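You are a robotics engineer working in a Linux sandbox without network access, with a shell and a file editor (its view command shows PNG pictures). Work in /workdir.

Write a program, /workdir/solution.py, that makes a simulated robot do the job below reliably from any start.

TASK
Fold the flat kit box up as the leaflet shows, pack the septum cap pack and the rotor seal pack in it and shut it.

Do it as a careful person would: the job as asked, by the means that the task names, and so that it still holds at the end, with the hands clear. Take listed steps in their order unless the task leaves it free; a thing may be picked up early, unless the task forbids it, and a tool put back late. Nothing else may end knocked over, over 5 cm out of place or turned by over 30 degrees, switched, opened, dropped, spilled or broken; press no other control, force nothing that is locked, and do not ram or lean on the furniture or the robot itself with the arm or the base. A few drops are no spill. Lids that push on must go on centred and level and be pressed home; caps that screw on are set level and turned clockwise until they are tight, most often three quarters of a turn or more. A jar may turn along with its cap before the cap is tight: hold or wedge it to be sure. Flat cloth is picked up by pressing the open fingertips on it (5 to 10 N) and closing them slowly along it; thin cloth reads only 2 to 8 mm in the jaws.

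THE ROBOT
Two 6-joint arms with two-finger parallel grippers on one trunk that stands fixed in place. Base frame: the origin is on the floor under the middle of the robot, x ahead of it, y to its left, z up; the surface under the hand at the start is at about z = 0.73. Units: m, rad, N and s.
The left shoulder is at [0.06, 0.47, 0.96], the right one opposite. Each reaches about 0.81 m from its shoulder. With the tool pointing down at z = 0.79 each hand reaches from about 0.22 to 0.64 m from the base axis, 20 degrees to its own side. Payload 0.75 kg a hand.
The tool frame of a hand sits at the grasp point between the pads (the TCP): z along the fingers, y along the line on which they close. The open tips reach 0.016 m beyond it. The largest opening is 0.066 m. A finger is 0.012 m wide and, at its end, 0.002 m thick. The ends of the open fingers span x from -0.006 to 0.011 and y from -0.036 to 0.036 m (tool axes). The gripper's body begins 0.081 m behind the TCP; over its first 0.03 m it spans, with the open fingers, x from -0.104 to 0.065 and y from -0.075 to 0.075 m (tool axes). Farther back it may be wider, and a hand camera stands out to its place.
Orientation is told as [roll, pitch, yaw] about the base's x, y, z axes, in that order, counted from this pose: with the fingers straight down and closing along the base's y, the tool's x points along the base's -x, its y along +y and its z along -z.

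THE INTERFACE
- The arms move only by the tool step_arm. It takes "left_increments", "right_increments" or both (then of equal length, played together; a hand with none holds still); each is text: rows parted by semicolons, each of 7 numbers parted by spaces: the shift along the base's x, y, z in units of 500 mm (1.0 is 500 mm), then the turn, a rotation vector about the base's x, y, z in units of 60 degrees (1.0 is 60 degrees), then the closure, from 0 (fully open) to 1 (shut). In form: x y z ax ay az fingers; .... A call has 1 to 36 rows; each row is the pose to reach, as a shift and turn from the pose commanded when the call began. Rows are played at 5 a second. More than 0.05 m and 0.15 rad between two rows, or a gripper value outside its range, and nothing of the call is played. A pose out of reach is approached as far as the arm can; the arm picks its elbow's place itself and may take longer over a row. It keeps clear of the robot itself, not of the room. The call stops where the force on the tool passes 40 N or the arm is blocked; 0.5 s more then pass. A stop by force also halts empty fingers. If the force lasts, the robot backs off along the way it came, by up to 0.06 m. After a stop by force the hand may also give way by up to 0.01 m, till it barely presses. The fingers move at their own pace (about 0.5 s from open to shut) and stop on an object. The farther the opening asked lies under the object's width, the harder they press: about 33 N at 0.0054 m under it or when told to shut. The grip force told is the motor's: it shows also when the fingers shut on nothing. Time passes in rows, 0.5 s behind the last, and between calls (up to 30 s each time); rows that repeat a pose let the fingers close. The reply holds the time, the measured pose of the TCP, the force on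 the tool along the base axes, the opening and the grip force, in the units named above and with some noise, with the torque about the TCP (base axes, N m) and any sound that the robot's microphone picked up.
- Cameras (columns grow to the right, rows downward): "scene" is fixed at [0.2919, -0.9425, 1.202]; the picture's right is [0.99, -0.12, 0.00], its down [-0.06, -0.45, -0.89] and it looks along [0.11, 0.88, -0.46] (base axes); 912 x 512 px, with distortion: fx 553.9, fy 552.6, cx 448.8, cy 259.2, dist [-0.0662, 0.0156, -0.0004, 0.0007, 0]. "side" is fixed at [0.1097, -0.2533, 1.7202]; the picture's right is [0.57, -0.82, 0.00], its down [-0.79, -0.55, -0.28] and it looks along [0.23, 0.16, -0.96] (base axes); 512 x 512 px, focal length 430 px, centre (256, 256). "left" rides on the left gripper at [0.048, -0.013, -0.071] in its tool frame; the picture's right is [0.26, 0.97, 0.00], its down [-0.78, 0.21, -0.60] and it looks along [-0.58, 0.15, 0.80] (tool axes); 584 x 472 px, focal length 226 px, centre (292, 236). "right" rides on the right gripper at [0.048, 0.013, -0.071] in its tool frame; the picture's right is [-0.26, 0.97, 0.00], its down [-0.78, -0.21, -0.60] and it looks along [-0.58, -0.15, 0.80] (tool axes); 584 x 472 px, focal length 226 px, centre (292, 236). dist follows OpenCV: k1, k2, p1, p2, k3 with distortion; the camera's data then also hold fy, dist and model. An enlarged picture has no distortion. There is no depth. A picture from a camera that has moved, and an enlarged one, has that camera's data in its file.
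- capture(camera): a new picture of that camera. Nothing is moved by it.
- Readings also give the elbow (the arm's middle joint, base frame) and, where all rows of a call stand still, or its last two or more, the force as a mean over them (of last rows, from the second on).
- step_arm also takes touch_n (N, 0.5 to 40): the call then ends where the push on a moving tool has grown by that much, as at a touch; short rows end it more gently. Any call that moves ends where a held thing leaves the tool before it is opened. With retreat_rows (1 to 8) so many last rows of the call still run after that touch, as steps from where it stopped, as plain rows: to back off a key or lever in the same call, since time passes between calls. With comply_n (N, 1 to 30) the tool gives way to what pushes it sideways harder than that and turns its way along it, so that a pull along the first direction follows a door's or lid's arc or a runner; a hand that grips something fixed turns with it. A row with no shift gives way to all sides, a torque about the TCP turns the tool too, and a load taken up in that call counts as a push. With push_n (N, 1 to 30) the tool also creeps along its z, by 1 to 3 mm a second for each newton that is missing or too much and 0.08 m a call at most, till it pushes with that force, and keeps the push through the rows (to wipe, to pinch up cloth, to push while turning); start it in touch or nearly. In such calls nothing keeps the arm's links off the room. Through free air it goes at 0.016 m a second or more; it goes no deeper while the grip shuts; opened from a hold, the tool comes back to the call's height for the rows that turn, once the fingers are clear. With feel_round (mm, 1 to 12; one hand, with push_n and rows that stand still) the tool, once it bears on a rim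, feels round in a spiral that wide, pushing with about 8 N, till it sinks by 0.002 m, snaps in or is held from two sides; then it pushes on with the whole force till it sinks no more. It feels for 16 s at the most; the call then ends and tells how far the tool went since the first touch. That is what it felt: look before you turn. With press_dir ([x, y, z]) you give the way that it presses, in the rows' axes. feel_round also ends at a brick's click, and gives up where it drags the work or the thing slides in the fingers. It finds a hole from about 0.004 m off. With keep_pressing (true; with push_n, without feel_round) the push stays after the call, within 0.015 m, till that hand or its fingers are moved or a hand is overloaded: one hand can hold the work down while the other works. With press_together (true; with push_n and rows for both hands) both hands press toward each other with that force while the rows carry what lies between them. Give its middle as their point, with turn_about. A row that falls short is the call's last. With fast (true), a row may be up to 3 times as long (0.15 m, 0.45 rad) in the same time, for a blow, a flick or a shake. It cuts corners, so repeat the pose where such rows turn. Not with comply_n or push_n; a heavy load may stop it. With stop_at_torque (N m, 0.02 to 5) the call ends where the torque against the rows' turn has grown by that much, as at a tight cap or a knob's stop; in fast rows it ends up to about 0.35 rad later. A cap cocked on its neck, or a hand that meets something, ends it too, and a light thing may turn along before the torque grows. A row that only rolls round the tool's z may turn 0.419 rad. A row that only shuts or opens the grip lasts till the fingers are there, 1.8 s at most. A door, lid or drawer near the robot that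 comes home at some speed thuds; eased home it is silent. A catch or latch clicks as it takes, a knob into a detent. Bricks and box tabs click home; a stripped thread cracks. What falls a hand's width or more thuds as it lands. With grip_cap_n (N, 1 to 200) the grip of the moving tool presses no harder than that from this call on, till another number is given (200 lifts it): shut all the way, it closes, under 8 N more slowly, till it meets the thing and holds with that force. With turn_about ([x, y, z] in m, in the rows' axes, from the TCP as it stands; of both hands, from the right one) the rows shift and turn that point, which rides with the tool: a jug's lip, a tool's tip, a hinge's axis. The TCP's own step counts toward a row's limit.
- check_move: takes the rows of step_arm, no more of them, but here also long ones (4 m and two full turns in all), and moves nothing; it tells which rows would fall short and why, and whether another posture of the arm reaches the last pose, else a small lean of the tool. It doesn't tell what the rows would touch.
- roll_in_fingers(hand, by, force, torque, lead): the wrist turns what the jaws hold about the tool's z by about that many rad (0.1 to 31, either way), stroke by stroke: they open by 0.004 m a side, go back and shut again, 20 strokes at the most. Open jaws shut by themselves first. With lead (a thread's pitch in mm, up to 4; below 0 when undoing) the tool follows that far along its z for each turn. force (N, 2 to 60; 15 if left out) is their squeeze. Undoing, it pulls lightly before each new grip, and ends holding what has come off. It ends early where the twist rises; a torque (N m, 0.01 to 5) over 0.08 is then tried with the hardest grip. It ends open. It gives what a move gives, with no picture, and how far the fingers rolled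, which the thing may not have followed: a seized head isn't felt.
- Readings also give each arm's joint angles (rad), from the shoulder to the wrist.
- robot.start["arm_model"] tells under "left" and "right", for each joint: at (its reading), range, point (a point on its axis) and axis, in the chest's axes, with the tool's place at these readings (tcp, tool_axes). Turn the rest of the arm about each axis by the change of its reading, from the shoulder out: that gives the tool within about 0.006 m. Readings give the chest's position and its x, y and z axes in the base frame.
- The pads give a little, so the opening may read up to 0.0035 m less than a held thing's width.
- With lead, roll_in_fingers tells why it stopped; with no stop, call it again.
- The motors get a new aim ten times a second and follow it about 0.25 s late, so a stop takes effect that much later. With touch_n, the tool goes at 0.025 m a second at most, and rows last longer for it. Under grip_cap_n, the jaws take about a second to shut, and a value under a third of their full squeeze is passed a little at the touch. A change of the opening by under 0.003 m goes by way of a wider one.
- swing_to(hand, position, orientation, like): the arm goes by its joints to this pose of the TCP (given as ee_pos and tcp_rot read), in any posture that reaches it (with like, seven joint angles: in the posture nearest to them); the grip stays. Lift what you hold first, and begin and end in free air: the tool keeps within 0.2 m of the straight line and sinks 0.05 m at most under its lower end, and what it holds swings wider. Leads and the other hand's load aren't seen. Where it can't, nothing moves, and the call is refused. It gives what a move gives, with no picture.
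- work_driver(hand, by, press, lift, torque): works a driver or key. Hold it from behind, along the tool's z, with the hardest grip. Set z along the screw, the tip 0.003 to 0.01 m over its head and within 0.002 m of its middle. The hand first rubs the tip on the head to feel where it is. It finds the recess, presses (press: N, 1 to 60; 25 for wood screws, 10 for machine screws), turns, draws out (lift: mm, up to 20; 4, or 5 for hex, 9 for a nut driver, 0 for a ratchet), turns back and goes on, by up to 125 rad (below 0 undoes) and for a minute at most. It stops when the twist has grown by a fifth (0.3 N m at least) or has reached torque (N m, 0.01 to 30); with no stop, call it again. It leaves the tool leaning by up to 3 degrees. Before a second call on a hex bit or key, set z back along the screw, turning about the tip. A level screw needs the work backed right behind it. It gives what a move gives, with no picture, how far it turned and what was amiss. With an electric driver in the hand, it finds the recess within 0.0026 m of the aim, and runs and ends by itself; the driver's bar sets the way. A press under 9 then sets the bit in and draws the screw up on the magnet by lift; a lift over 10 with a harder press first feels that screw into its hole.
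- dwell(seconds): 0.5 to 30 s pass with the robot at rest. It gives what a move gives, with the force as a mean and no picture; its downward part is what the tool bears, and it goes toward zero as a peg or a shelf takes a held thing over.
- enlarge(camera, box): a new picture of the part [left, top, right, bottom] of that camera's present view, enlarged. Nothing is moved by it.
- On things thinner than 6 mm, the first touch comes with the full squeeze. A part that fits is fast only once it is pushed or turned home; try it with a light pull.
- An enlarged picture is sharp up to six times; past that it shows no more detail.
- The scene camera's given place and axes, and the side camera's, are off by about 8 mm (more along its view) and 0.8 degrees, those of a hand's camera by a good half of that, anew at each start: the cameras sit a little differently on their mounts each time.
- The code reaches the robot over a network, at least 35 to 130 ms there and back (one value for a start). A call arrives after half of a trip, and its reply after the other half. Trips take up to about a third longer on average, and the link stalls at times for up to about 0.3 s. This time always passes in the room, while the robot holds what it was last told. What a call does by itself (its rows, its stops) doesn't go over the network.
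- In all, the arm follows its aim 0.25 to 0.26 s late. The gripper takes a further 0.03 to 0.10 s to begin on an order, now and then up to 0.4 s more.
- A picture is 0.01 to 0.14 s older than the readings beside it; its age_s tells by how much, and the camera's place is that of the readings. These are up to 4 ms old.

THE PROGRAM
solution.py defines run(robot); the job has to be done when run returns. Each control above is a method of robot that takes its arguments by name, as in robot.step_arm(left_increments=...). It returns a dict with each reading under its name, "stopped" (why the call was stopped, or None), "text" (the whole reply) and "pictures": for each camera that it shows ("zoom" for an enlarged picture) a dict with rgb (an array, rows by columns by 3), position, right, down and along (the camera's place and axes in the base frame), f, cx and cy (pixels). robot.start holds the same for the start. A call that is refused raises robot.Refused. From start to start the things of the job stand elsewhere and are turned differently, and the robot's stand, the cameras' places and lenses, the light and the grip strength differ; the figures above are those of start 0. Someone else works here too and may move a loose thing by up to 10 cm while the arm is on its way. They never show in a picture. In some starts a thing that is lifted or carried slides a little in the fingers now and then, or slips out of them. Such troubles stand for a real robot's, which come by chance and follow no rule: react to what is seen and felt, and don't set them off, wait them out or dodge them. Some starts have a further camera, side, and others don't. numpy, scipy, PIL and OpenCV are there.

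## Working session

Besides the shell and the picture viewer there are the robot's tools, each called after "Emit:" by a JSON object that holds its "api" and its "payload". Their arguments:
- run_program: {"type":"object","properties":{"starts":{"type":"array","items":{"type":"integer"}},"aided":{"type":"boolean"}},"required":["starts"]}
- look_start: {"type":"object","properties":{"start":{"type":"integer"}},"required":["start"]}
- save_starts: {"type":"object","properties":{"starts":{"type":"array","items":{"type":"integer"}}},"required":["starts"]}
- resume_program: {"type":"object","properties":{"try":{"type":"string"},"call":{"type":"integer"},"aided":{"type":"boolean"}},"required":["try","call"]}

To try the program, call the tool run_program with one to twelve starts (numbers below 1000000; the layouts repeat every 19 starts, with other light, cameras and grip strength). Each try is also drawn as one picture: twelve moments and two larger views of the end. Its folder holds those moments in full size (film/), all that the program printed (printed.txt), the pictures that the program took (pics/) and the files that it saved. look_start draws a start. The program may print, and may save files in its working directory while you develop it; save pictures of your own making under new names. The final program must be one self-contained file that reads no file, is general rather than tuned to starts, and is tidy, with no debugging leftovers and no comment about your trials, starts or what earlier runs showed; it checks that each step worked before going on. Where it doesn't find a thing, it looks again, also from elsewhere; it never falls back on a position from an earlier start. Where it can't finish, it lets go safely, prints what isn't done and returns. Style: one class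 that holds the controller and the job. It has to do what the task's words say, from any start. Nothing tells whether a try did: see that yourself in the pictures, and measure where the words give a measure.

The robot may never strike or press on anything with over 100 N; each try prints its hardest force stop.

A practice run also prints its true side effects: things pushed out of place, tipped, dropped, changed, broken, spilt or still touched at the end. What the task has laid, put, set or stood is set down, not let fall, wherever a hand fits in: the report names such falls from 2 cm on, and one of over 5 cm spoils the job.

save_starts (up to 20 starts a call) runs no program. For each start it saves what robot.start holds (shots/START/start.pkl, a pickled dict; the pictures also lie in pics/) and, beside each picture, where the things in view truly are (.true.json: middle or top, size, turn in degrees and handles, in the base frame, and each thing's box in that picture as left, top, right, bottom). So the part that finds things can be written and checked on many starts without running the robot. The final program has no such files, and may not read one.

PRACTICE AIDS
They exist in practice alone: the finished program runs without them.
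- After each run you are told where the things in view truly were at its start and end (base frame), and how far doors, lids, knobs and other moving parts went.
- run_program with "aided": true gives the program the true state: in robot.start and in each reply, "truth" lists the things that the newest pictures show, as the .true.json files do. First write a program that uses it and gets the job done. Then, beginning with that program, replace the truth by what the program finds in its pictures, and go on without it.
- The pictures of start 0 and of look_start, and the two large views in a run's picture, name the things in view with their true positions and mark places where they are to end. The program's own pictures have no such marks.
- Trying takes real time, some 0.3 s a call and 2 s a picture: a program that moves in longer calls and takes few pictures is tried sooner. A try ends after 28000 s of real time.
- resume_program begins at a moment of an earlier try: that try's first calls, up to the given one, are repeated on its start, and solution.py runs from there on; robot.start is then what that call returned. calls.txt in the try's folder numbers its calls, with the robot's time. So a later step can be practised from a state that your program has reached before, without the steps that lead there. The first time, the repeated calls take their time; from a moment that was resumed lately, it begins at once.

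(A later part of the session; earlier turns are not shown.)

```bash
cd /workdir; cat src/head.py
```

```text
"""Folds the flat kit box, packs it and shuts it.

Lengths are in mm, angles in degrees (joints in rad), forces in N. The world frame is the
robot's base frame with z counted from the table. The box frame lies in the middle of the box's
floor, with x toward the far side wall and y toward the front wall. A "way" is a dict with any
of: p (middle of the fingertips), R (tool axes), gap (opening), force (wrench that the hand is
to exert), speed (mm/s) and rows (least duration).
"""
from functools import partial

import cv2
import numpy as np
from scipy import ndimage
from scipy.optimize import least_squares
from scipy.spatial.transform import Rotation

HANDS = ("left", "right")
TABLE = np.array([0.0, 0.0, 730.0])
UP = np.array([0.0, 0.0, 1.0])

# The arms.
SIDE = {"left": 1, "right": -1}
SHOULDER = {hand: np.array([60.0, 470.0 * SIDE[hand], 230.0]) for hand in HANDS}
UPPER_ARM, FOREARM, ELBOW_OFFSET = np.hypot(300, 60), 300.0, np.arctan2(60, 300)
TIP = np.array([2.5, 0.0, 16.0])                    # fingertips from the TCP
WRIST_TO_TIP = TIP + [0, 0, 199.7]
TOOL_DOWN = np.diag([-1.0, 1.0, -1.0])
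LOWEST = np.array([-3.0, -1.76, 0.4, -3.0, 0.25, -3.0])
HIGHEST = np.array([3.0, 1.17, 3.05, 3.0, 2.15, 3.0])
STIFFNESS = np.array([43, 265, 227, 78, 37, 10.4]) * 1000.0     # N mm / rad
DEAD_BAND = np.array([2, 11, 10, 4, 6, 4]) / 1000.0             # rad lost to friction
OPEN, GAP_STEP = 66.0, 3.25                         # smaller steps would open the jaws first
HAND_HULL = np.array([(x, side * y, -z) for side in (1, -1) for x, y, z in (
    (25, 75, 88), (-25, 75, 88), (25, 75, 125), (-25, 75, 125), (65, 28, 85), (-110, 23, 113))])
PLATFORM_X, PLATFORM_Z = 196.0, 120.0               # the robot's own stand, with a margin
# Likely size of an arm's errors: joint zeros, camera shift and turn, shoulder shift and tilt.
ARM_ERRORS = np.r_[0.03, 0.012, 0.012, [0.05] * 3, [4.0] * 3, [0.008] * 3, [5.0] * 3, [0.008] * 2]

# The blank: for each panel its parent, a point of its hinge, its outward way and its outline.
CARD = 3.0


def mirrored(half):
    return half + [(-x, y) for x, y in half[::-1]]


PANELS = {
    "floor": (None, (0, 0), (0, 0), mirrored([(81.5, -71.7), (81.5, 71.6)])),
    "front wall": ("floor", (0, 71.6), (0, 1), mirrored([(81.5, 71.6), (83, 78), (83, 119.8)])),
    "wall top": ("front wall", (0, 119.8), (0, 1), mirrored([(78.5, 119.8), (78.5, 126.3)])),
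    "inner wall": ("wall top", (0, 126.3), (0, 1), mirrored(
        [(78.5, 126.3), (76, 173), (63, 173), (60.5, 176), (29, 176), (27, 173)])),
    "back wall": ("floor", (0, -71.7), (0, -1), mirrored([(81, -119.5), (81, -71.7)])),
    "lid": ("back wall", (0, -119.5), (0, -1), mirrored([(77, -252.4), (77, -119.5)])),
    "flap": ("lid", (0, -252.4), (0, -1), mirrored([(60, -291), (71.5, -252.4)])),
}
for end, sign in (("far", 1), ("near", -1)):
    for part, parent, hinge, outward, outline in (
        ("side", "floor", (81.5, -32), (1, 0),
         [(81.5, -68.2), (129.3, -68.2), (129.3, 68.2), (81.5, 68.2)]),
        ("front ear", f"{end} side", (106, 68.2), (0, 1),
         [(84.5, 68.2), (127.5, 68.2), (127.5, 108.5), (118, 128), (84.5, 128)]),
        ("back ear", f"{end} side", (106, -68.2), (0, -1),
         [(84.5, -123), (117.5, -123), (127.5, -103), (127.5, -68.2), (84.5, -68.2)]),
        ("wing", "lid", (76.7, -200), (1, 0),
         [(76.7, -245), (116, -230), (116, -169), (108, -153), (100, -141.5), (91, -132),
          (83, -126.5), (76.7, -126)]),
    ):
        PANELS[f"{end} {part}"] = (parent, (sign * hinge[0], hinge[1]),
                                   (sign * outward[0], outward[1]),
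                                   [(sign * x, y) for x, y in outline][::sign])
# From hinge to free edge, for the panels that have to be raised off the table.
WIDTH = {"far side": 47.8, "near side": 47.8, "far wing": 39.3, "near wing": 39.3,
         "flap": 38.6, "inner wall": 46.7}

# The packs: length, width and height, and their places in the box.
PACKS = {"septum cap pack": (90, 48, 24), "rotor seal pack": (78, 42, 22)}
PACK_PLACE = {"septum cap pack": 30.0, "rotor seal pack": -32.0}


def sin(angle):
    return np.sin(np.radians(angle))


def cos(angle):
    return np.cos(np.radians(angle))


def wrapped(angle, period=360.0):
    return (angle + period / 2) % period - period / 2


def rotation(vector):
    return Rotation.from_rotvec(vector).as_matrix()


def rotation_vector(matrix):
    return Rotation.from_matrix(matrix).as_rotvec()


def about_z(rad):
    c, s = np.cos(rad), np.sin(rad)
    return np.array([[c, -s, 0], [s, c, 0], [0, 0, 1]])


def about_y(rad):
    c, s = np.cos(rad), np.sin(rad)
    return np.array([[c, 0, s], [0, 1, 0], [-s, 0, c]])


def yawed(angle):
    return about_z(np.radians(angle))


def placed(frame, points):
    """Points of a frame (x, y, yaw) on the table, in the world."""
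    return np.asarray(points, float) @ yawed(frame[2]).T + [frame[0], frame[1], 0]


def carried(way, frame, goal):
    """The way as it is once the frame has gone to the goal and taken it along."""
    turn = yawed(goal[2] - frame[2])
    return dict(way, p=turn @ (way["p"] - [*frame[:2], 0]) + [*goal[:2], 0], R=turn @ way["R"])


def between(keys, step):
    """Tuples of values from key to key, at most a step apart."""
    keys = np.array(keys, float)
    values = [keys[0]]
    for a, b in zip(keys, keys[1:]):
        values += list(np.linspace(a, b, int(np.ceil(np.abs(b - a).max() / step)) + 1)[1:])
    return values


def free_edge(width, angle):
    """Lower corner of a raised panel's free edge: distance beyond the hinge, and height."""
    return np.array([width * cos(angle) + CARD / 2 * sin(angle),
                     width * sin(angle) + CARD / 2 * (1 - cos(angle))])


def forward(hand, q, errors=np.zeros(17)):
    """Fingertip place and tool axes at these joint readings."""
    q, turn = q + errors[:6], -SIDE[hand]
    waist = about_z(turn * q[0])
    forearm = waist @ about_y(q[1] + q[2])
    R = forearm @ about_z(turn * q[3]) @ about_y(q[4]) @ about_z(turn * q[5])
    p = (waist @ about_y(q[1] + ELBOW_OFFSET)[:, 2] * UPPER_ARM + forearm[:, 2] * FOREARM
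         + R @ WRIST_TO_TIP)
    tilt = rotation([*errors[15:17], 0])
    return SHOULDER[hand] + errors[12:15] + tilt @ p, tilt @ R


def inverse(hand, p, R, errors):
    """Joint readings for this fingertip place and these tool axes; None if out of reach."""
    tilt, turn = rotation([*errors[15:17], 0]), -SIDE[hand]
    R = tilt.T @ R
    wrist = tilt.T @ (p - errors[12:15] - SHOULDER[hand]) - R @ WRIST_TO_TIP
    c = (wrist @ wrist - UPPER_ARM ** 2 - FOREARM ** 2) / (2 * UPPER_ARM * FOREARM)
    if abs(c) > 1:
        return None
    bend, waist = np.arccos(c), np.arctan2(wrist[1], wrist[0])
    upper = (np.arctan2(np.hypot(*wrist[:2]), wrist[2])
             - np.arctan2(FOREARM * np.sin(bend), UPPER_ARM + FOREARM * c))
    M = (about_z(waist) @ about_y(upper + bend)).T @ R
    return np.array([turn * waist, upper - ELBOW_OFFSET, bend + ELBOW_OFFSET,
                     turn * np.arctan2(M[1, 2], M[0, 2]), np.arccos(np.clip(M[2, 2], -1, 1)),
                     turn * np.arctan2(M[2, 1], -M[2, 0])]) - errors[:6]


def jacobian(hand, q):
    p, R = forward(hand, q)
    moved = [forward(hand, q + step) for step in np.eye(6) * 1e-5]
    return np.array([np.r_[a - p, rotation_vector(b @ R.T)] for a, b in moved]).T / 1e-5


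def sag(q):
    """How far gravity pulls the joints off their aim."""
    upper, fore = np.sin(q[1] + ELBOW_OFFSET), np.sin(q[1] + q[2])
    return np.array([0, 0.018 * upper + 0.009 * fore, 0.003 * fore, 0, 0, 0])
```

```bash
cd /workdir; cat src/arms.py
```

```text
class KitBoxJob:
    """Arm control, vision and the steps of the job. A move that can't go on raises
    RuntimeError; the step that it belongs to then looks again and tries anew."""

    def __init__(self, robot):
        self.robot, self.reading = robot, robot.start
        self.errors = {hand: np.zeros(17) for hand in HANDS}
        self.bias = {hand: np.zeros(6) for hand in HANDS}
        self.drift = {hand: np.zeros(6) for hand in HANDS}    # the way each joint last went
        self.aim, self.sent = {}, {}
        for hand in HANDS:
            self.settle(hand, self.width(hand))
        self.holding = {}                                     # hand -> spot that it presses on
        self.clicked = False
        self.box = np.zeros(3)                                # x, y, yaw
        self.fold = {name: 0.0 for name in PANELS}            # hinge angles
        self.packs = {}                                       # name -> x, y, yaw
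        self.skim = {}                                        # panel -> roll for the next crease
        self.focus = 0.0                                      # box y of the present work

    # ------------------------------------------------------------------ arm control

    def joints(self, hand):
        return np.delete(np.array(self.reading[f"{hand}_joint angles"], float), 2)

    def tip(self, hand):
        return forward(hand, self.joints(hand), self.errors[hand])

    def tcp(self, hand):
        """The TCP's pose as the robot reads it."""
        R = Rotation.from_euler("xyz", self.reading[f"{hand}_tcp_rot"]).as_matrix() @ TOOL_DOWN
        return np.array(self.reading[f"{hand}_ee_pos"]) * 1000 - TABLE, R

    def width(self, hand):
        return self.reading[f"{hand}_gripper_width"] * 1000

    def grip(self, hand):
        return self.reading[f"{hand}_grip_force"]

    def load(self, hand):
        return np.linalg.norm(self.reading[f"{hand}_contact_force"])

    def miss(self, hand):
        return self.tip(hand)[0] - self.aim[hand]["p"]

    def settle(self, hand, gap):
        """Takes the hand's measured pose as its aim, as the robot does after a stop."""
        p, R = self.tip(hand)
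        self.aim[hand] = dict(p=p, R=R, gap=gap, force=np.zeros(6))
        self.sent[hand] = self.tcp(hand)

    def solve(self, hand, way):
        q = inverse(hand, way["p"], way["R"], self.errors[hand])
        if q is None:
            raise RuntimeError("out of reach")
        return q

    def reaches(self, hand, way):
        q = inverse(hand, way["p"], way["R"], self.errors[hand])
        hull = way["p"] + HAND_HULL @ way["R"].T
        return (q is not None and (q > LOWEST).all() and (q < HIGHEST).all()
                and hull[:, 2].min() > 8
                and not ((hull[:, 0] < PLATFORM_X) & (hull[:, 2] < PLATFORM_Z)).any())

    def rows(self, hand, ways):
        """Commands that take the soft joints through the ways despite sag, friction and load."""
        rows, aim = [], self.aim[hand]
        before = self.solve(hand, aim)
        for way in ways:
            goal = {key: way.get(key, aim[key]) for key in aim}
            if abs(goal["gap"] - aim["gap"]) < GAP_STEP - 0.01:
                goal["gap"] = aim["gap"]
            goal["force"] = np.r_[goal["force"], np.zeros(6)][:6]
            shift, turn = goal["p"] - aim["p"], rotation_vector(goal["R"] @ aim["R"].T)
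            load = goal["force"] - aim["force"]
            count = int(np.ceil(max(way.get("rows", 1), np.linalg.norm(turn) / 0.125,
                                    np.linalg.norm(shift) / (0.2 * way.get("speed", 160)),
                                    np.linalg.norm(load[:3]) / 6.01)))
            for part in np.arange(1, count + 1) / count:
                q = self.solve(hand, dict(p=aim["p"] + shift * part,
                                          R=rotation(turn * part) @ aim["R"]))
                self.drift[hand] = np.clip(self.drift[hand] + (q - before) / 0.002, -1, 1)
                before = q
                band = DEAD_BAND + [0, 0.012 * (np.sin(q[1] + ELBOW_OFFSET) - 0.55), 0, 0, 0, 0]
                order = q + band * self.drift[hand] + self.bias[hand] - sag(q)
                force = aim["force"] + load * part
                if force.any():
                    order += jacobian(hand, q).T @ force / STIFFNESS
                p, R = forward(hand, order)
                rows.append((p - R @ TIP, R, goal["gap"]))
            aim = goal
        self.aim[hand] = aim
        return rows

    def play(self, paths, **options):
        """Plays the ways of one or both hands. False if something slipped from the jaws."""
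        plans = {hand: self.rows(hand, ways) for hand, ways in paths.items()}
        steps, last = [], {hand: self.sent[hand] for hand in plans}
        for i in range(max(map(len, plans.values()))):
            row = {hand: plan[min(i, len(plan) - 1)] for hand, plan in plans.items()}
            change = {hand: (p - last[hand][0], rotation_vector(R @ last[hand][1].T))
                      for hand, (p, R, _) in row.items()}
            count = 1 + int(max(max(np.linalg.norm(shift) / 48, np.linalg.norm(turn) / 0.146)
                                for shift, turn in change.values()))
            for part in np.arange(1, count + 1) / count:
                steps.append({hand: (last[hand][0] + shift * part,
                                     rotation(turn * part) @ last[hand][1], row[hand][2])
                              for hand, (shift, turn) in change.items()})
            last = row
        for first in range(0, len(steps), 36):
            call, texts = steps[first:first + 36], {}
            for hand in plans:
                p0, R0 = self.sent[hand]
                texts[f"{hand}_increments"] = ";".join(
                    " ".join(f"{value:.5f}" for value in (
                        *(p - p0) / 500, *rotation_vector(R @ R0.T) / np.radians(60),
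                        np.clip(1 - gap / OPEN, 0, 1)))
                    for p, R, gap in (step[hand] for step in call))
                self.sent[hand] = call[-1][hand][:2]
            self.reading = self.robot.step_arm(**texts, **options)
            stopped = self.reading["stopped"]
            self.clicked |= "click" in self.reading["text"]
            if stopped or "out of reach" in self.reading["text"]:
                for hand in plans:
                    self.settle(hand, self.width(hand))
                if "held thing" in (stopped or ""):
                    return False
                raise RuntimeError(stopped or "out of reach")
        return True

    def move(self, hand, *ways, **options):
        return self.play({hand: ways}, **options)

    def trim(self, hand):
        """Adds what the joints now fall short of their aim to all further commands."""
        self.bias[hand] = self.bias[hand] + self.solve(hand, self.aim[hand]) - self.joints(hand)

    def insist(self, hand, tolerance=2.5):
        """Pushes on where the card holds the hand back from its aim."""
        for _ in range(2):
            if np.linalg.norm(self.miss(hand)) > tolerance:
                self.trim(hand)
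                self.move(hand, dict(rows=1))

    def route(self, hand, way, height):
        """Ways that lift the hand to a free height, take it across and down to the way."""
        self.holding.pop(hand, None)
        start, goal = (dict(p=np.r_[end["p"][:2], max(end["p"][2], height)], R=end["R"])
                       for end in (self.aim[hand], way))
        ways = [dict(force=np.zeros(6))] if self.aim[hand]["force"].any() else []
        if start["p"][2] > self.aim[hand]["p"][2] + 1:
            ways.append(start)
        a, b = self.solve(hand, start), self.solve(hand, goal)
        for q in np.linspace(a, b, int(np.abs(b - a).max() / 0.1) + 3)[1:]:
            p, R = forward(hand, q, self.errors[hand])
            ways.append(dict(p=np.r_[p[:2], max(p[2], height)], R=R, gap=way["gap"]))
        return ways + [dict(p=way["p"], R=way["R"], speed=120)]

    def travel(self, hand, way, height=90):
        """Goes through free air to just above the way and takes out the joints' lag."""
        self.move(hand, *self.route(hand, dict(way, p=way["p"] + 6 * UP), height))
        self.trim(hand)

    def pad(self, hand, x, y, z, azimuth=0, gap=0, finger=0, roll=0, lean=0, order=None,
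            push=0, pull=0, frame=None, **more):
        """The way that puts a fingertip at x, y of the box, with its lowest corner at z.

        The jaws close along the azimuth; finger is 1 for the one toward it, -1 for the other
        and 0 for their middle. roll raises finger 1, lean tips the hand toward its shoulder.
        The fingertip presses down with push and along the azimuth with pull. order is the
        opening asked for where it is less than the gap that a held thing leaves.
        """
        frame = self.box if frame is None else frame
        out = yawed(frame[2] + azimuth)[:, 0]
        ahead = np.cross(UP, out)
        ahead *= np.sign(ahead @ (placed(frame, [0, 0, 0]) - SHOULDER[hand]))
        across = out * cos(roll) + UP * sin(roll)
        along = (out * sin(roll) - UP * cos(roll)) * cos(lean) + ahead * sin(lean)
        R = np.column_stack([np.cross(across, along), across, along])
        if R[:, 0] @ ahead > 0:
            R = R * [-1, -1, 1]
        arm, force = finger * gap / 2 * across, pull * out - push * UP
        return dict(p=placed(frame, [x, y, z + 6 * abs(R[2, 0])]) - arm, R=R,
                    gap=gap if order is None else order,
                    force=np.r_[force, np.cross(arm, force)], **more)

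    def reachable(self, hand, options):
        """The first of the lists of ways that the hand reaches throughout."""
        for ways in options:
            if all(self.reaches(hand, way) for way in ways):
                return ways
        raise RuntimeError("out of reach")

    def leaning(self, hand, place, keys, leans):
        """place with the first of the leans at which the hand reaches all the keys."""
        for lean in leans:
            if all(self.reaches(hand, place(*key, lean=lean)) for key in keys):
                return partial(place, lean=lean)
        raise RuntimeError("out of reach")

    def hover(self, hand, y):
        """The way above the box's middle line from which the hand's camera overlooks y."""
        frame = [*placed(self.box, [0, y, 0])[:2], 0]
        return self.reachable(hand, (
            [self.pad(hand, x, SIDE[hand] * back, 115, gap=OPEN, lean=lean, frame=frame)]
            for back in (95, 140, 50, 185, 0) for x in (0, -50, 50, 100)
            for lean in (10, 20, 30, 40)))[0]

    def stand_aside(self, hand):
        self.move(hand, *self.route(hand, self.hover(hand, 130 if hand == "left" else -200), 90))

    def hold(self, hand, x, y, leans=(38, 30, 45), z=CARD, force=18, gap=OPEN):
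        """Presses both fingertips on a spot of the box, unless they are there already."""
        if self.holding.get(hand) == (x, y):
            return
        at = self.leaning(hand, partial(self.pad, hand, gap=gap), [(x, y, z), (x, y, 90)], leans)
        self.travel(hand, at(x, y, z + 3))
        self.move(hand, at(x, y, z, speed=30), at(x, y, z, push=force))
        self.holding[hand] = (x, y)
```

```bash
cd /workdir; cat src/steps.py
```

```text
    # ------------------------------------------------------------------ moving things about

    def bring_box(self, goal, slack=10):
        """Moves the box to where the hands reach what comes next, unless it is there."""
        goal, walled = np.array(goal, float), self.fold["far side"] > 58
        shift, turn = np.hypot(*(goal - self.box)[:2]), abs(goal[2] - self.box[2])
        if max(shift, 3 * turn) < (slack if walled else 18):
            return
        if walled:
            self.lead_box(goal)
        else:
            self.slide_box(goal)
        self.box = goal
        self.look()

    def lead_box(self, goal):
        """Takes the box by its far side wall and moves it to the goal."""
        def at(frame, z, gap=0, out=0, lean=0):
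            return self.pad("right", 81.5 + out, -15, z, gap=gap, lean=lean, frame=frame)

        at = self.leaning("right", at, [(frame, z) for frame in (self.box, goal) for z in (26, 90)],
                          (15, 22, 29, 36, 5))
        out = 40 * cos(self.fold["far side"])
        self.stand_aside("left")
        self.travel("right", at(self.box, 26, 44, out))
        self.move("right", at(self.box, 26, 44, out), dict(at(self.box, 26), rows=3))
        if self.width("right") > 0.3 and self.move("right", at(self.box, 29),
                                                   dict(at(goal, 29), speed=70), dict(rows=1)):
            self.insist("right", 1.5)
            self.move("right", dict(p=self.aim["right"]["p"] - 3 * UP))
        self.move("right", dict(gap=30, rows=2), dict(p=self.aim["right"]["p"] + 60 * UP))

    def slide_box(self, goal):
        """Draws the flat blank to the goal with both hands pressed on it."""
        starts = {}
        for hand, y, leans in (("left", 140, (25, 32, 40, 46)), ("right", -170, (25, 15, 32, 5))):
            options = (
                [self.pad(hand, x, y * part, z, gap=20, lean=lean, frame=frame)
                 for frame in (self.box, goal) for z in (CARD, 90)]
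                for part in (1, 0.7, 0.4) for x in (0, 30, -30, 55, -55) for lean in leans)
            starts[hand] = self.reachable(hand, options)[0]
        for hand, way in starts.items():
            self.travel(hand, dict(way, p=way["p"] + 3 * UP))
            self.move(hand, dict(way, speed=30), dict(force=-10 * UP))
        frames = between([self.box * [1, 1, 6], goal * [1, 1, 6]], 12)[1:]
        self.drag({hand: [carried(self.aim[hand], self.box, frame / [1, 1, 6]) for frame in frames]
                   for hand in HANDS})

    def drag(self, paths):
        """Plays ways under pressure, pulls on until friction gives way, and lifts off."""
        self.play({hand: ways + [dict(rows=2)] for hand, ways in paths.items()})
        ends = {hand: self.aim[hand]["p"] for hand in paths}
        for _ in range(6):
            short = {hand: (ends[hand] - self.tip(hand)[0]) * [1, 1, 0] for hand in paths}
            pulls = {hand: [dict(p=self.aim[hand]["p"] + d * (1 + 4 / np.linalg.norm(d)), speed=60)]
                     for hand, d in short.items() if np.linalg.norm(d) > 5 and self.load(hand) < 24}
            if not pulls:
                break
            self.play(pulls)
        eased = {hand: self.aim[hand]["p"] + self.miss(hand) * [1, 1, 0] for hand in paths}
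        self.play({hand: [dict(p=p, rows=2), dict(force=np.zeros(6)), dict(p=p + 70 * UP)]
                   for hand, p in eased.items()})

    def grasps(self, name):
        """Ways in which the left hand can take a pack across its width, leaning ones first."""
        for lean in (15, 22, 5):
            for half_turn in (0, 180):
                R = yawed(self.packs[name][2] + half_turn) @ about_y(-np.radians(lean)) @ TOOL_DOWN
                way = dict(p=np.r_[self.packs[name][:2], 6], R=R, gap=OPEN)
                if all(self.reaches("left", dict(way, p=way["p"] + z * UP)) for z in (0, 70)):
                    yield way

    def draw_nearer(self, name):
        """Draws a pack toward the left shoulder with the fingertips pressed on its top."""
        x, y, _ = self.packs[name]
        away = np.array([x, y]) - SHOULDER["left"][:2]
        frame = np.array([x, y, np.degrees(np.arctan2(away[1], away[0])) + 90])
        at = self.leaning("left", partial(self.pad, "left", gap=20, frame=frame),
                          [(0, 0, 20), (0, 0, 70)], (15, 25, 33, 40, 47))
        top, distance = PACKS[name][2], np.linalg.norm(away) - 545
        self.travel("left", at(0, 0, top + 3), 70)
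        self.move("left", at(0, 0, top, speed=30), at(0, 0, top, push=7))
        self.drag({"left": [at(0, max(distance, 30), top, push=7, speed=60)]})

    def carry(self, name, goals, floor, clearance):
        """Picks a pack up and sets it down at the first of the goals that the hand reaches."""
        frame, width = self.packs[name], PACKS[name][1]
        lift = clearance * UP
        for goal, take in ((goal, take) for goal in goals for take in self.grasps(name)):
            put = carried(dict(take, p=take["p"] + floor * UP), frame, goal)
            if all(self.reaches("left", dict(put, p=put["p"] + up)) for up in (0, lift)):
                break
        else:
            return self.draw_nearer(name)
        self.travel("left", take, 70)
        self.move("left", dict(take, speed=40), dict(gap=0, rows=3), grip_cap_n=15)
        if abs(self.width("left") - width) > 6:
            self.move("left", dict(gap=OPEN, rows=2), dict(p=take["p"] + 60 * UP), grip_cap_n=200)
            return
        over = dict(put, p=put["p"] + (clearance - floor) * UP, gap=0)
        if self.move("left", *self.route("left", over, over["p"][2])):
            self.trim("left")
            self.move("left", dict(rows=1), dict(p=put["p"] + 8 * UP, speed=60),
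                      dict(p=put["p"] - UP, speed=25), dict(rows=1))
        self.move("left", dict(gap=width + 9, rows=3),
                  dict(p=np.r_[self.aim["left"]["p"][:2], 80], speed=100), grip_cap_n=200)

    def out_of_the_way(self, name, frame, margin=0):
        length, width, _ = np.array(PACKS[name]) / 2 + margin
        corners = placed(frame, [(x, y, 0) for x in (length, -length) for y in (width, -width)])
        fingers = placed(frame, [(0, 50, 0), (0, -50, 0)])
        return (all(y > np.interp(x, (375, 385, 430, 440, 500, 510), (200, 162, 162, 130, 130, 70))
                    for x, y, _ in corners) and all(x > 485 or y > 125 for x, y, _ in fingers))

    def put_aside(self, name):
        other = next(frame for key, frame in self.packs.items() if key != name)
        spots = [np.array([x, y, yaw], float) for x in range(470, 600, 10)
                 for y in range(110, 190, 10) for yaw in (0, -35, 90, 180, 145, -90)]
        spots = [spot for spot in spots if self.out_of_the_way(name, spot, 4)
                 and np.hypot(*(spot - other)[:2]) > 100]
        spots.sort(key=lambda spot: np.hypot(*(spot[:2] - SHOULDER["left"][:2])))
        self.carry(name, spots, 0, 32)

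    # ------------------------------------------------------------------ folding

    def across(self, hand, panel, u, z, gap, roll, **options):
        """A pad pose u beyond the panel's hinge, with the jaws closing across that hinge."""
        _, hinge, outward, _ = PANELS[panel]
        azimuth = np.degrees(np.arctan2(outward[1], outward[0]))
        return self.pad(hand, *(np.array(hinge) + np.array(outward) * u), z, azimuth, gap,
                        roll=roll, **options)

    def crease(self, hand, panel, attempt):
        """Gives a flat panel its first bend. The inner finger presses on the card behind the
        hinge, the outer one squeezes the panel's edge, and the hand rolls over the inner one."""
        width, press = WIDTH[panel], 18
        gap = min(OPEN, width + 22)
        inner = width + 4 - gap
        at = self.leaning(hand, partial(self.across, hand, panel, finger=-1),
                          [(inner, CARD, gap, -4), (inner, CARD, gap - 12, 38)], range(0, 35, 5))
        skim = self.skim.get(panel, -2.3)           # the outer finger just touches the table
        self.travel(hand, at(inner, CARD + 1, gap, skim))
        self.move(hand, at(inner, CARD, gap, skim, speed=30),
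                  at(inner, CARD, gap, skim, push=press))
        self.move(hand, at(inner, CARD, gap - 4, skim, order=0, push=press), dict(rows=3),
                  grip_cap_n=8)
        behind = self.width(hand) - width
        if behind > -2:
            out = at(1, 0, 0, 0)["p"] - at(0, 0, 0, 0)["p"]
            inner = (self.tip(hand)[0] - at(0, 0, 0, 0)["p"]) @ out - self.width(hand) / 2 - 1
            ways = []
            for angle in (2, 5, 9, 13, 18, 23, 28, 34, 40, 46, 46):
                u, z = free_edge(width, angle) + [behind, -CARD]
                roll = np.degrees(np.arctan2(z, u))
                ways.append(at(inner, CARD + 1.5 * sin(roll), np.hypot(u, z), roll, order=0,
                               push=press))
            self.move(hand, *ways)
        self.skim[panel] = skim + (0.6 if behind < 3 else -0.5)
        p = self.aim[hand]["p"]
        self.move(hand, dict(p=p + 3 * UP, gap=self.width(hand), force=np.zeros(6), rows=3),
                  dict(p=p + 8 * UP, gap=OPEN), dict(p=p + 30 * UP), grip_cap_n=200)

    def turn_over(self, hand, panel, start, top, roll=-5, leans=(14, 8, 20, 26, 0)):
        """The outer finger carries a creased panel's edge up, then pushes its face over."""
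        width = WIDTH[panel]
        radius = width - 14
        u, z = free_edge(width, start)
        bite = min(z, 14)                           # how far the fingertip is below the edge
        angles = np.linspace(90, top, 2 + int(top - 90) // 9)
        arc = [(*free_edge(radius, a), np.interp(a, (80, 135), (OPEN, 32))) for a in angles]
        at = self.leaning(hand, partial(self.across, hand, panel, roll=roll, finger=1),
                          [(u + 5, 0, OPEN), (u + 5, 70, OPEN)] + arc, leans)
        self.travel(hand, at(u + 5, z - bite + 3, OPEN))
        bias, table = self.bias[hand], 0
        if bite < 14:
            self.move(hand, at(u + 5, 0, OPEN, push=3, speed=20), dict(rows=1))
            table = self.miss(hand)[2] + 0.5
        ways = [at(u + 4, z - bite + table, OPEN),
                at(u - 1, z - bite + table, OPEN, pull=-4, rows=4)]
        for angle in range(int(start) + 4, 58, 4):
            u, z = free_edge(width, angle)
            ways.append(at(u - 1, z - bite + table, OPEN, push=-1,
                           pull=-np.interp(angle, (20, 55), (4, 2))))
        for key, angle in zip(arc, angles):
            spring = 0.75 * angle / radius
            ways.append(at(*key, pull=-spring * sin(angle), push=-spring * cos(angle), speed=60))
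        self.move(hand, *ways, dict(rows=1))
        self.insist(hand)
        self.bias[hand] = bias
        clear = np.interp(top, (92, 135), (width, 22))
        self.move(hand, *[at(*key, speed=100) for key in arc[-2::-1]],
                  at(clear, radius, OPEN, speed=100), at(clear, 70, OPEN))

    def fold_side(self, panel, attempt):
        self.focus = -20
        self.bring_box((355, -70, 0) if panel == "far side" else (402, -70, -5))
        if self.fold[panel] < 5:
            self.stand_aside("left")
            return self.crease("right", panel, attempt)
        self.hold("left", -18 * PANELS[panel][2][0], 55)
        self.turn_over("right", panel, self.fold[panel], self.variant.get("side", 163))

    def fold_ear(self, panel, attempt):
        """Pinches an ear from above and twists it in about its hinge."""
        sx, sy = np.sign(PANELS[panel][1])
        hand, radius = ("left", 34) if sy > 0 else ("right", 30)
        self.focus = sy * 60
        self.bring_box((338, -28, 0))
        self.hold("right" if sy > 0 else "left", 0, -100 * sy)

        def at(angle, gap=0, out=0, z=30):
            heading = self.box[2] + sy * 90 + sx * sy * angle + (180 if sx > 0 else 0)
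            spot = (sx * (81.5 + out - radius * sin(angle)), sy * (68.2 + radius * cos(angle)), z)
            return dict(p=placed(self.box, spot), R=yawed(heading) @ TOOL_DOWN, gap=gap)

        start, out = max(self.fold[panel], -25), 38 * cos(self.fold[PANELS[panel][0]])
        gap = 50 if start < 75 else 30
        self.travel(hand, at(start, gap, out))
        self.move(hand, at(start, gap, out), dict(at(start, 0, out), rows=2),
                  dict(at(start), rows=2))
        if self.width(hand) > 0.3:
            end = 152 + 3 * attempt
            self.move(hand, *[at(angle) for angle in np.linspace(start, end, 22)], dict(rows=2))
            self.move(hand, *[at(angle) for angle in np.linspace(end, 88, 10)])
        self.move(hand, dict(gap=30, rows=2), dict(p=self.aim[hand]["p"] + 55 * UP, speed=100))

    def fold_front(self, attempt):
        """Scoops the front wall up by the inner wall, then backs it with one finger while the
        other rolls the inner wall over the ears and squeezes its tabs home."""
        self.focus = 110
        self.bring_box((338, -28, 0))
        self.hold("right", 0, -100)
        raised, bent = self.fold["front wall"], self.fold["wall top"] + self.fold["inner wall"]
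        if raised + bent < 5:
            return self.crease("left", "inner wall", attempt)
        if raised + bent < 22:
            return self.turn_over("left", "inner wall", raised + bent, 92, leans=(0, 10, 20))

        def at(y, z, roll, gap, lean):
            return self.pad("left", -48, y, z, -90, gap, 1, roll, lean)

        def on_inner_wall(front, bend, radius):
            legs = ((48.2, front), (6.5, front + bend / 2), (radius, front + bend),
                    (CARD / 2, front + bend - 90))
            return [71.6, CARD / 2] + sum(np.array([cos(a), sin(a)]) * size for size, a in legs)

        def under_edge(front, bend):
            if front + bend >= 80:
                return on_inner_wall(front, bend, 31.7) + [1.2, -0.9]
            edge = on_inner_wall(front, bend, 46.7)
            bite = min(edge[1] - 6, 15)
            return edge + [1.5 - 0.15 * bite, -bite]

        def astride(bend, radius, z, lean):
            spot = on_inner_wall(91, bend, radius)
            dy, dz = spot - [72.5, z]
            return (*spot, np.degrees(np.arctan2(dz, -dy)), np.hypot(dy, dz), lean)

        keys = [(*under_edge(raised, bent) + [14, 0], 25, 0, 0)]
        for front, bend in np.linspace((raised, bent), (80, max(bent, 65)), 7):
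            keys.append((*under_edge(front, bend), np.interp(front, (0, 60), (25, 40)),
                         np.interp(front, (25, 70), (0, 60)), 0))
        keys.append(astride(80, 32, 28, 0))
        self.travel("left", at(*keys[0]))
        bias, self.clicked = self.bias["left"], False
        self.move("left", *[at(*key) for key in between(keys, 8)], dict(rows=1))
        self.insist("left")
        for key in (astride(110, 29, 27, 0), astride(140, 27, 24, 8), astride(165, 26, 22, 15),
                    (65.5, 22, 0, 4, 15)):
            keys = [keys[-1], key]
            self.move("left", *[at(*key) for key in between(keys, 5)[1:]], dict(rows=2))
            self.insist("left")
        if not self.clicked:
            self.move("left", dict(gap=0, rows=3), grip_cap_n=7)
            self.move("left", dict(p=self.aim["left"]["p"] - 6 * UP, force=-12 * UP, rows=5))
            self.move("left", dict(force=np.zeros(6), p=self.tip("left")[0], rows=2))
        if not self.clicked:
            self.hold("right", 58, 66, (45, 50), z=52, force=20, gap=20)
            self.move("left", dict(rows=3), grip_cap_n=200)
            self.move("right", *self.route("right", self.hover("right", -60), 90))
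        self.move("left", dict(rows=1), grip_cap_n=200)
        self.bias["left"] = bias
        self.move("left", at(53, 22, 0, 30, 15), dict(rows=2), at(53, 90, 0, 30, 15))

    def fold_on_lid(self, panel, attempt):
        """Lays a wing or the flap right over onto the lid, so that it springs back to upright."""
        self.focus = -200
        self.bring_box((388 if panel == "near wing" else 362, 42, 0))
        if self.fold[panel] < 5:
            self.stand_aside("left")
            return self.crease("right", panel, attempt)
        self.hold("left", -25 * PANELS[panel][2][0], -141, (34, 37, 40))
        self.turn_over("right", panel, self.fold[panel], 172,
                       *((-18, (0, 10)) if panel == "flap" else ()))

    def on_lid(self, back, lid, distance):
        """y and z of the point on the lid's outer face at this distance from its hinge."""
        legs = ((47.8, back), (distance, back + lid), (CARD / 2, back + lid - 90))
        return [-71.7, CARD / 2] + sum(np.array([-cos(a), sin(a)]) * size for size, a in legs)

    def behind_lid(self, back, lid, distance, clear=0):
        """The way that lays the right fingertips on the lid's outer face, or clear of it."""
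        way = self.pad("right", 0, 0, 0, gap=30, lean=np.interp(back + lid, (60, 120), (52, 42)))
        normal = yawed(self.box[2]) @ [0, -sin(back + lid), -cos(back + lid)]
        p = placed(self.box, [-30, *self.on_lid(back, lid, distance)])
        return dict(way, p=p + normal * (clear + 6 * abs(normal @ way["R"][:, 0])), speed=70)

    def brace(self, lean):
        """Presses the left fingertips on the front wall so that the box can't tip forward."""
        self.hold("left", 34, 62, (lean,), z=51, force=14, gap=30)

    def tip_lid_up(self, attempt):
        """Creases the lid's hinge by swinging the lid up on its near wing."""
        def at(angle, gap):
            y, z = self.on_lid(0, angle, 92) + 24 * np.array([sin(angle), cos(angle)])
            return self.pad("right", -76, y, z, gap=gap, lean=35 - angle)

        start, top = max(self.fold["lid"], 0), 68 + 2 * attempt
        self.travel("right", at(start, 36))
        self.move("right", at(start, 36), dict(gap=0, rows=3))
        self.move("right", *[at(angle, 0) for angle in np.linspace(start, top, 14)], dict(rows=1))
        self.move("right", *[at(angle, 0) for angle in np.linspace(top, 30, 7)],
                  dict(gap=36, rows=2), dict(p=at(30, 0)["p"] + 60 * UP))

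    def sweep_lid(self, ending):
        """Comes in behind the lid and pushes close to its hinge, so that the back wall stands
        before the wings come down on the ears."""
        back, lid = self.fold["back wall"], self.fold["lid"]
        lift, start = max(0, 68 - back - lid), np.interp(back + lid, (42, 66), (120, 18))
        lifted, bent = (back + 0.15 * lift, lid + 0.85 * lift), max(lid + 10, 40)
        keys = between([(back, lid, start), (*lifted, start), (*lifted, 16),
                        (max(back + 8, 35), bent, 20), (93, bent, 38)] + ending, 6)
        near = self.behind_lid(*keys[0], clear=14)
        far = dict(near, p=near["p"] - 45 * yawed(self.box[2])[:, 1])
        self.travel("right", far, self.on_lid(back, lid, 133)[1] + 40)
        self.move("right", near, *[self.behind_lid(*key) for key in keys], dict(rows=1))

    def raise_back(self, attempt):
        self.focus = -200
        self.bring_box((384, 42, 0), 25)
        self.brace(42)
        if self.fold["back wall"] + self.fold["lid"] < 17:
            return self.tip_lid_up(attempt)
        self.sweep_lid([])
        self.move("right", *[self.behind_lid(*key, 38) for key in between([(90, 40), (42, 30)], 7)])
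        self.move("right", dict(p=self.aim["right"]["p"] - 90 * yawed(self.box[2])[:, 1]))

    def pack(self, name):
        self.focus = 0
        x, y, _ = placed(self.box, [PACK_PLACE[name], 0, 0])
        self.carry(name, [np.array([x, y, self.box[2] + yaw]) for yaw in (-90, 90)], CARD, 62)

    def shut(self, attempt):
        """Sweeps the lid over until its flap is in, frees the front wall and presses it home."""
        self.focus = 0
        self.brace(21)                              # the fingers' fronts guide the flap in
        bias = self.bias["right"]
        self.sweep_lid([(91, 64, 52), (89, 82, 64)])
        self.insist("right")
        self.holding.pop("left")
        away = self.aim["left"]["p"] + yawed(self.box[2]) @ [0, 30, 18]
        self.move("left", dict(force=np.zeros(6)), dict(p=away, speed=60), dict(p=away + 50 * UP))
        self.bias["right"] = bias
        self.move("right", dict(self.behind_lid(90, 90, 68), speed=15), dict(force=[0, 0, -6]))
        self.hold("left", 0, 48, z=52, force=14, gap=50)
        self.move("right", dict(force=np.zeros(6), rows=2), self.behind_lid(90, 90, 20, clear=70))
        self.move("left", dict(force=np.zeros(6), rows=3),
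                  dict(p=self.aim["left"]["p"] + 20 * UP, speed=25))
        self.stand_aside("left")

    # ------------------------------------------------------------------ the job

    def packed(self, name):
        x, y, yaw = self.packs[name]
        x, y, _ = yawed(-self.box[2]) @ [x - self.box[0], y - self.box[1], 0]
        return abs(x - PACK_PLACE[name]) < 14 and abs(y) < 20

    def steps(self):
        """What has to be done, in order: its name, its check and one try at it."""
        fold = self.fold
        for name in PACKS:
            yield (f"move the {name} out of the way",
                   lambda: self.out_of_the_way(name, self.packs[name]),
                   lambda attempt: self.put_aside(name))
        for panel in ("far side", "near side"):
            yield f"fold the {panel} up", lambda: fold[panel] > 80, partial(self.fold_side, panel)
        for panel in ("far back ear", "near back ear", "far front ear", "near front ear"):
            yield f"fold the {panel} in", lambda: fold[panel] > 62, partial(self.fold_ear, panel)
        yield ("roll the front wall over and lock it",
               lambda: fold["front wall"] > 82 and fold["wall top"] + fold["inner wall"] > 168,
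               self.fold_front)
        for panel in ("far wing", "flap", "near wing"):
            yield f"fold the {panel} up", lambda: fold[panel] > 84, partial(self.fold_on_lid, panel)
        yield "raise the back wall", lambda: fold["back wall"] > 24, self.raise_back
        for name in PACKS:
            yield f"pack the {name}", lambda: self.packed(name), lambda attempt: self.pack(name)
        yield "shut the lid", lambda: fold["back wall"] + fold["lid"] > 174, self.shut

    def recover(self):
        """Opens the jaws, lifts both hands and has the robot put them at known poses."""
        for hand in HANDS:
            self.settle(hand, self.width(hand))
            self.bias[hand] = np.zeros(6)
            self.holding.pop(hand, None)
            gap = min(OPEN, self.width(hand) + 15)
            for rise in (0, 0.08, 0.08):
                self.reading = self.robot.step_arm(grip_cap_n=200, **{
                    f"{hand}_increments": ";".join(f"0 0 {rise * part} 0 0 0 {1 - gap / OPEN}"
                                                   for part in (0.5, 1, 1))})
            self.swing(hand, dict(p=np.array([330, SIDE[hand] * 300, 200.0]), R=TOOL_DOWN, gap=gap))

    def swing(self, hand, way):
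        p, R = forward(hand, self.solve(hand, way))
        self.reading = self.robot.swing_to(
            hand=hand, position=list((p - R @ TIP + TABLE) / 1000),
            orientation=list(Rotation.from_matrix(R @ TOOL_DOWN).as_euler("xyz")))
        self.sent[hand], self.aim[hand] = (p - R @ TIP, R), dict(way, force=np.zeros(6))

    def work_at(self, done, action, tries=8):
        for attempt in range(tries):
            if done():
                break
            try:
                action(attempt)
            except RuntimeError:
                self.recover()
            self.look()
        return done()
```

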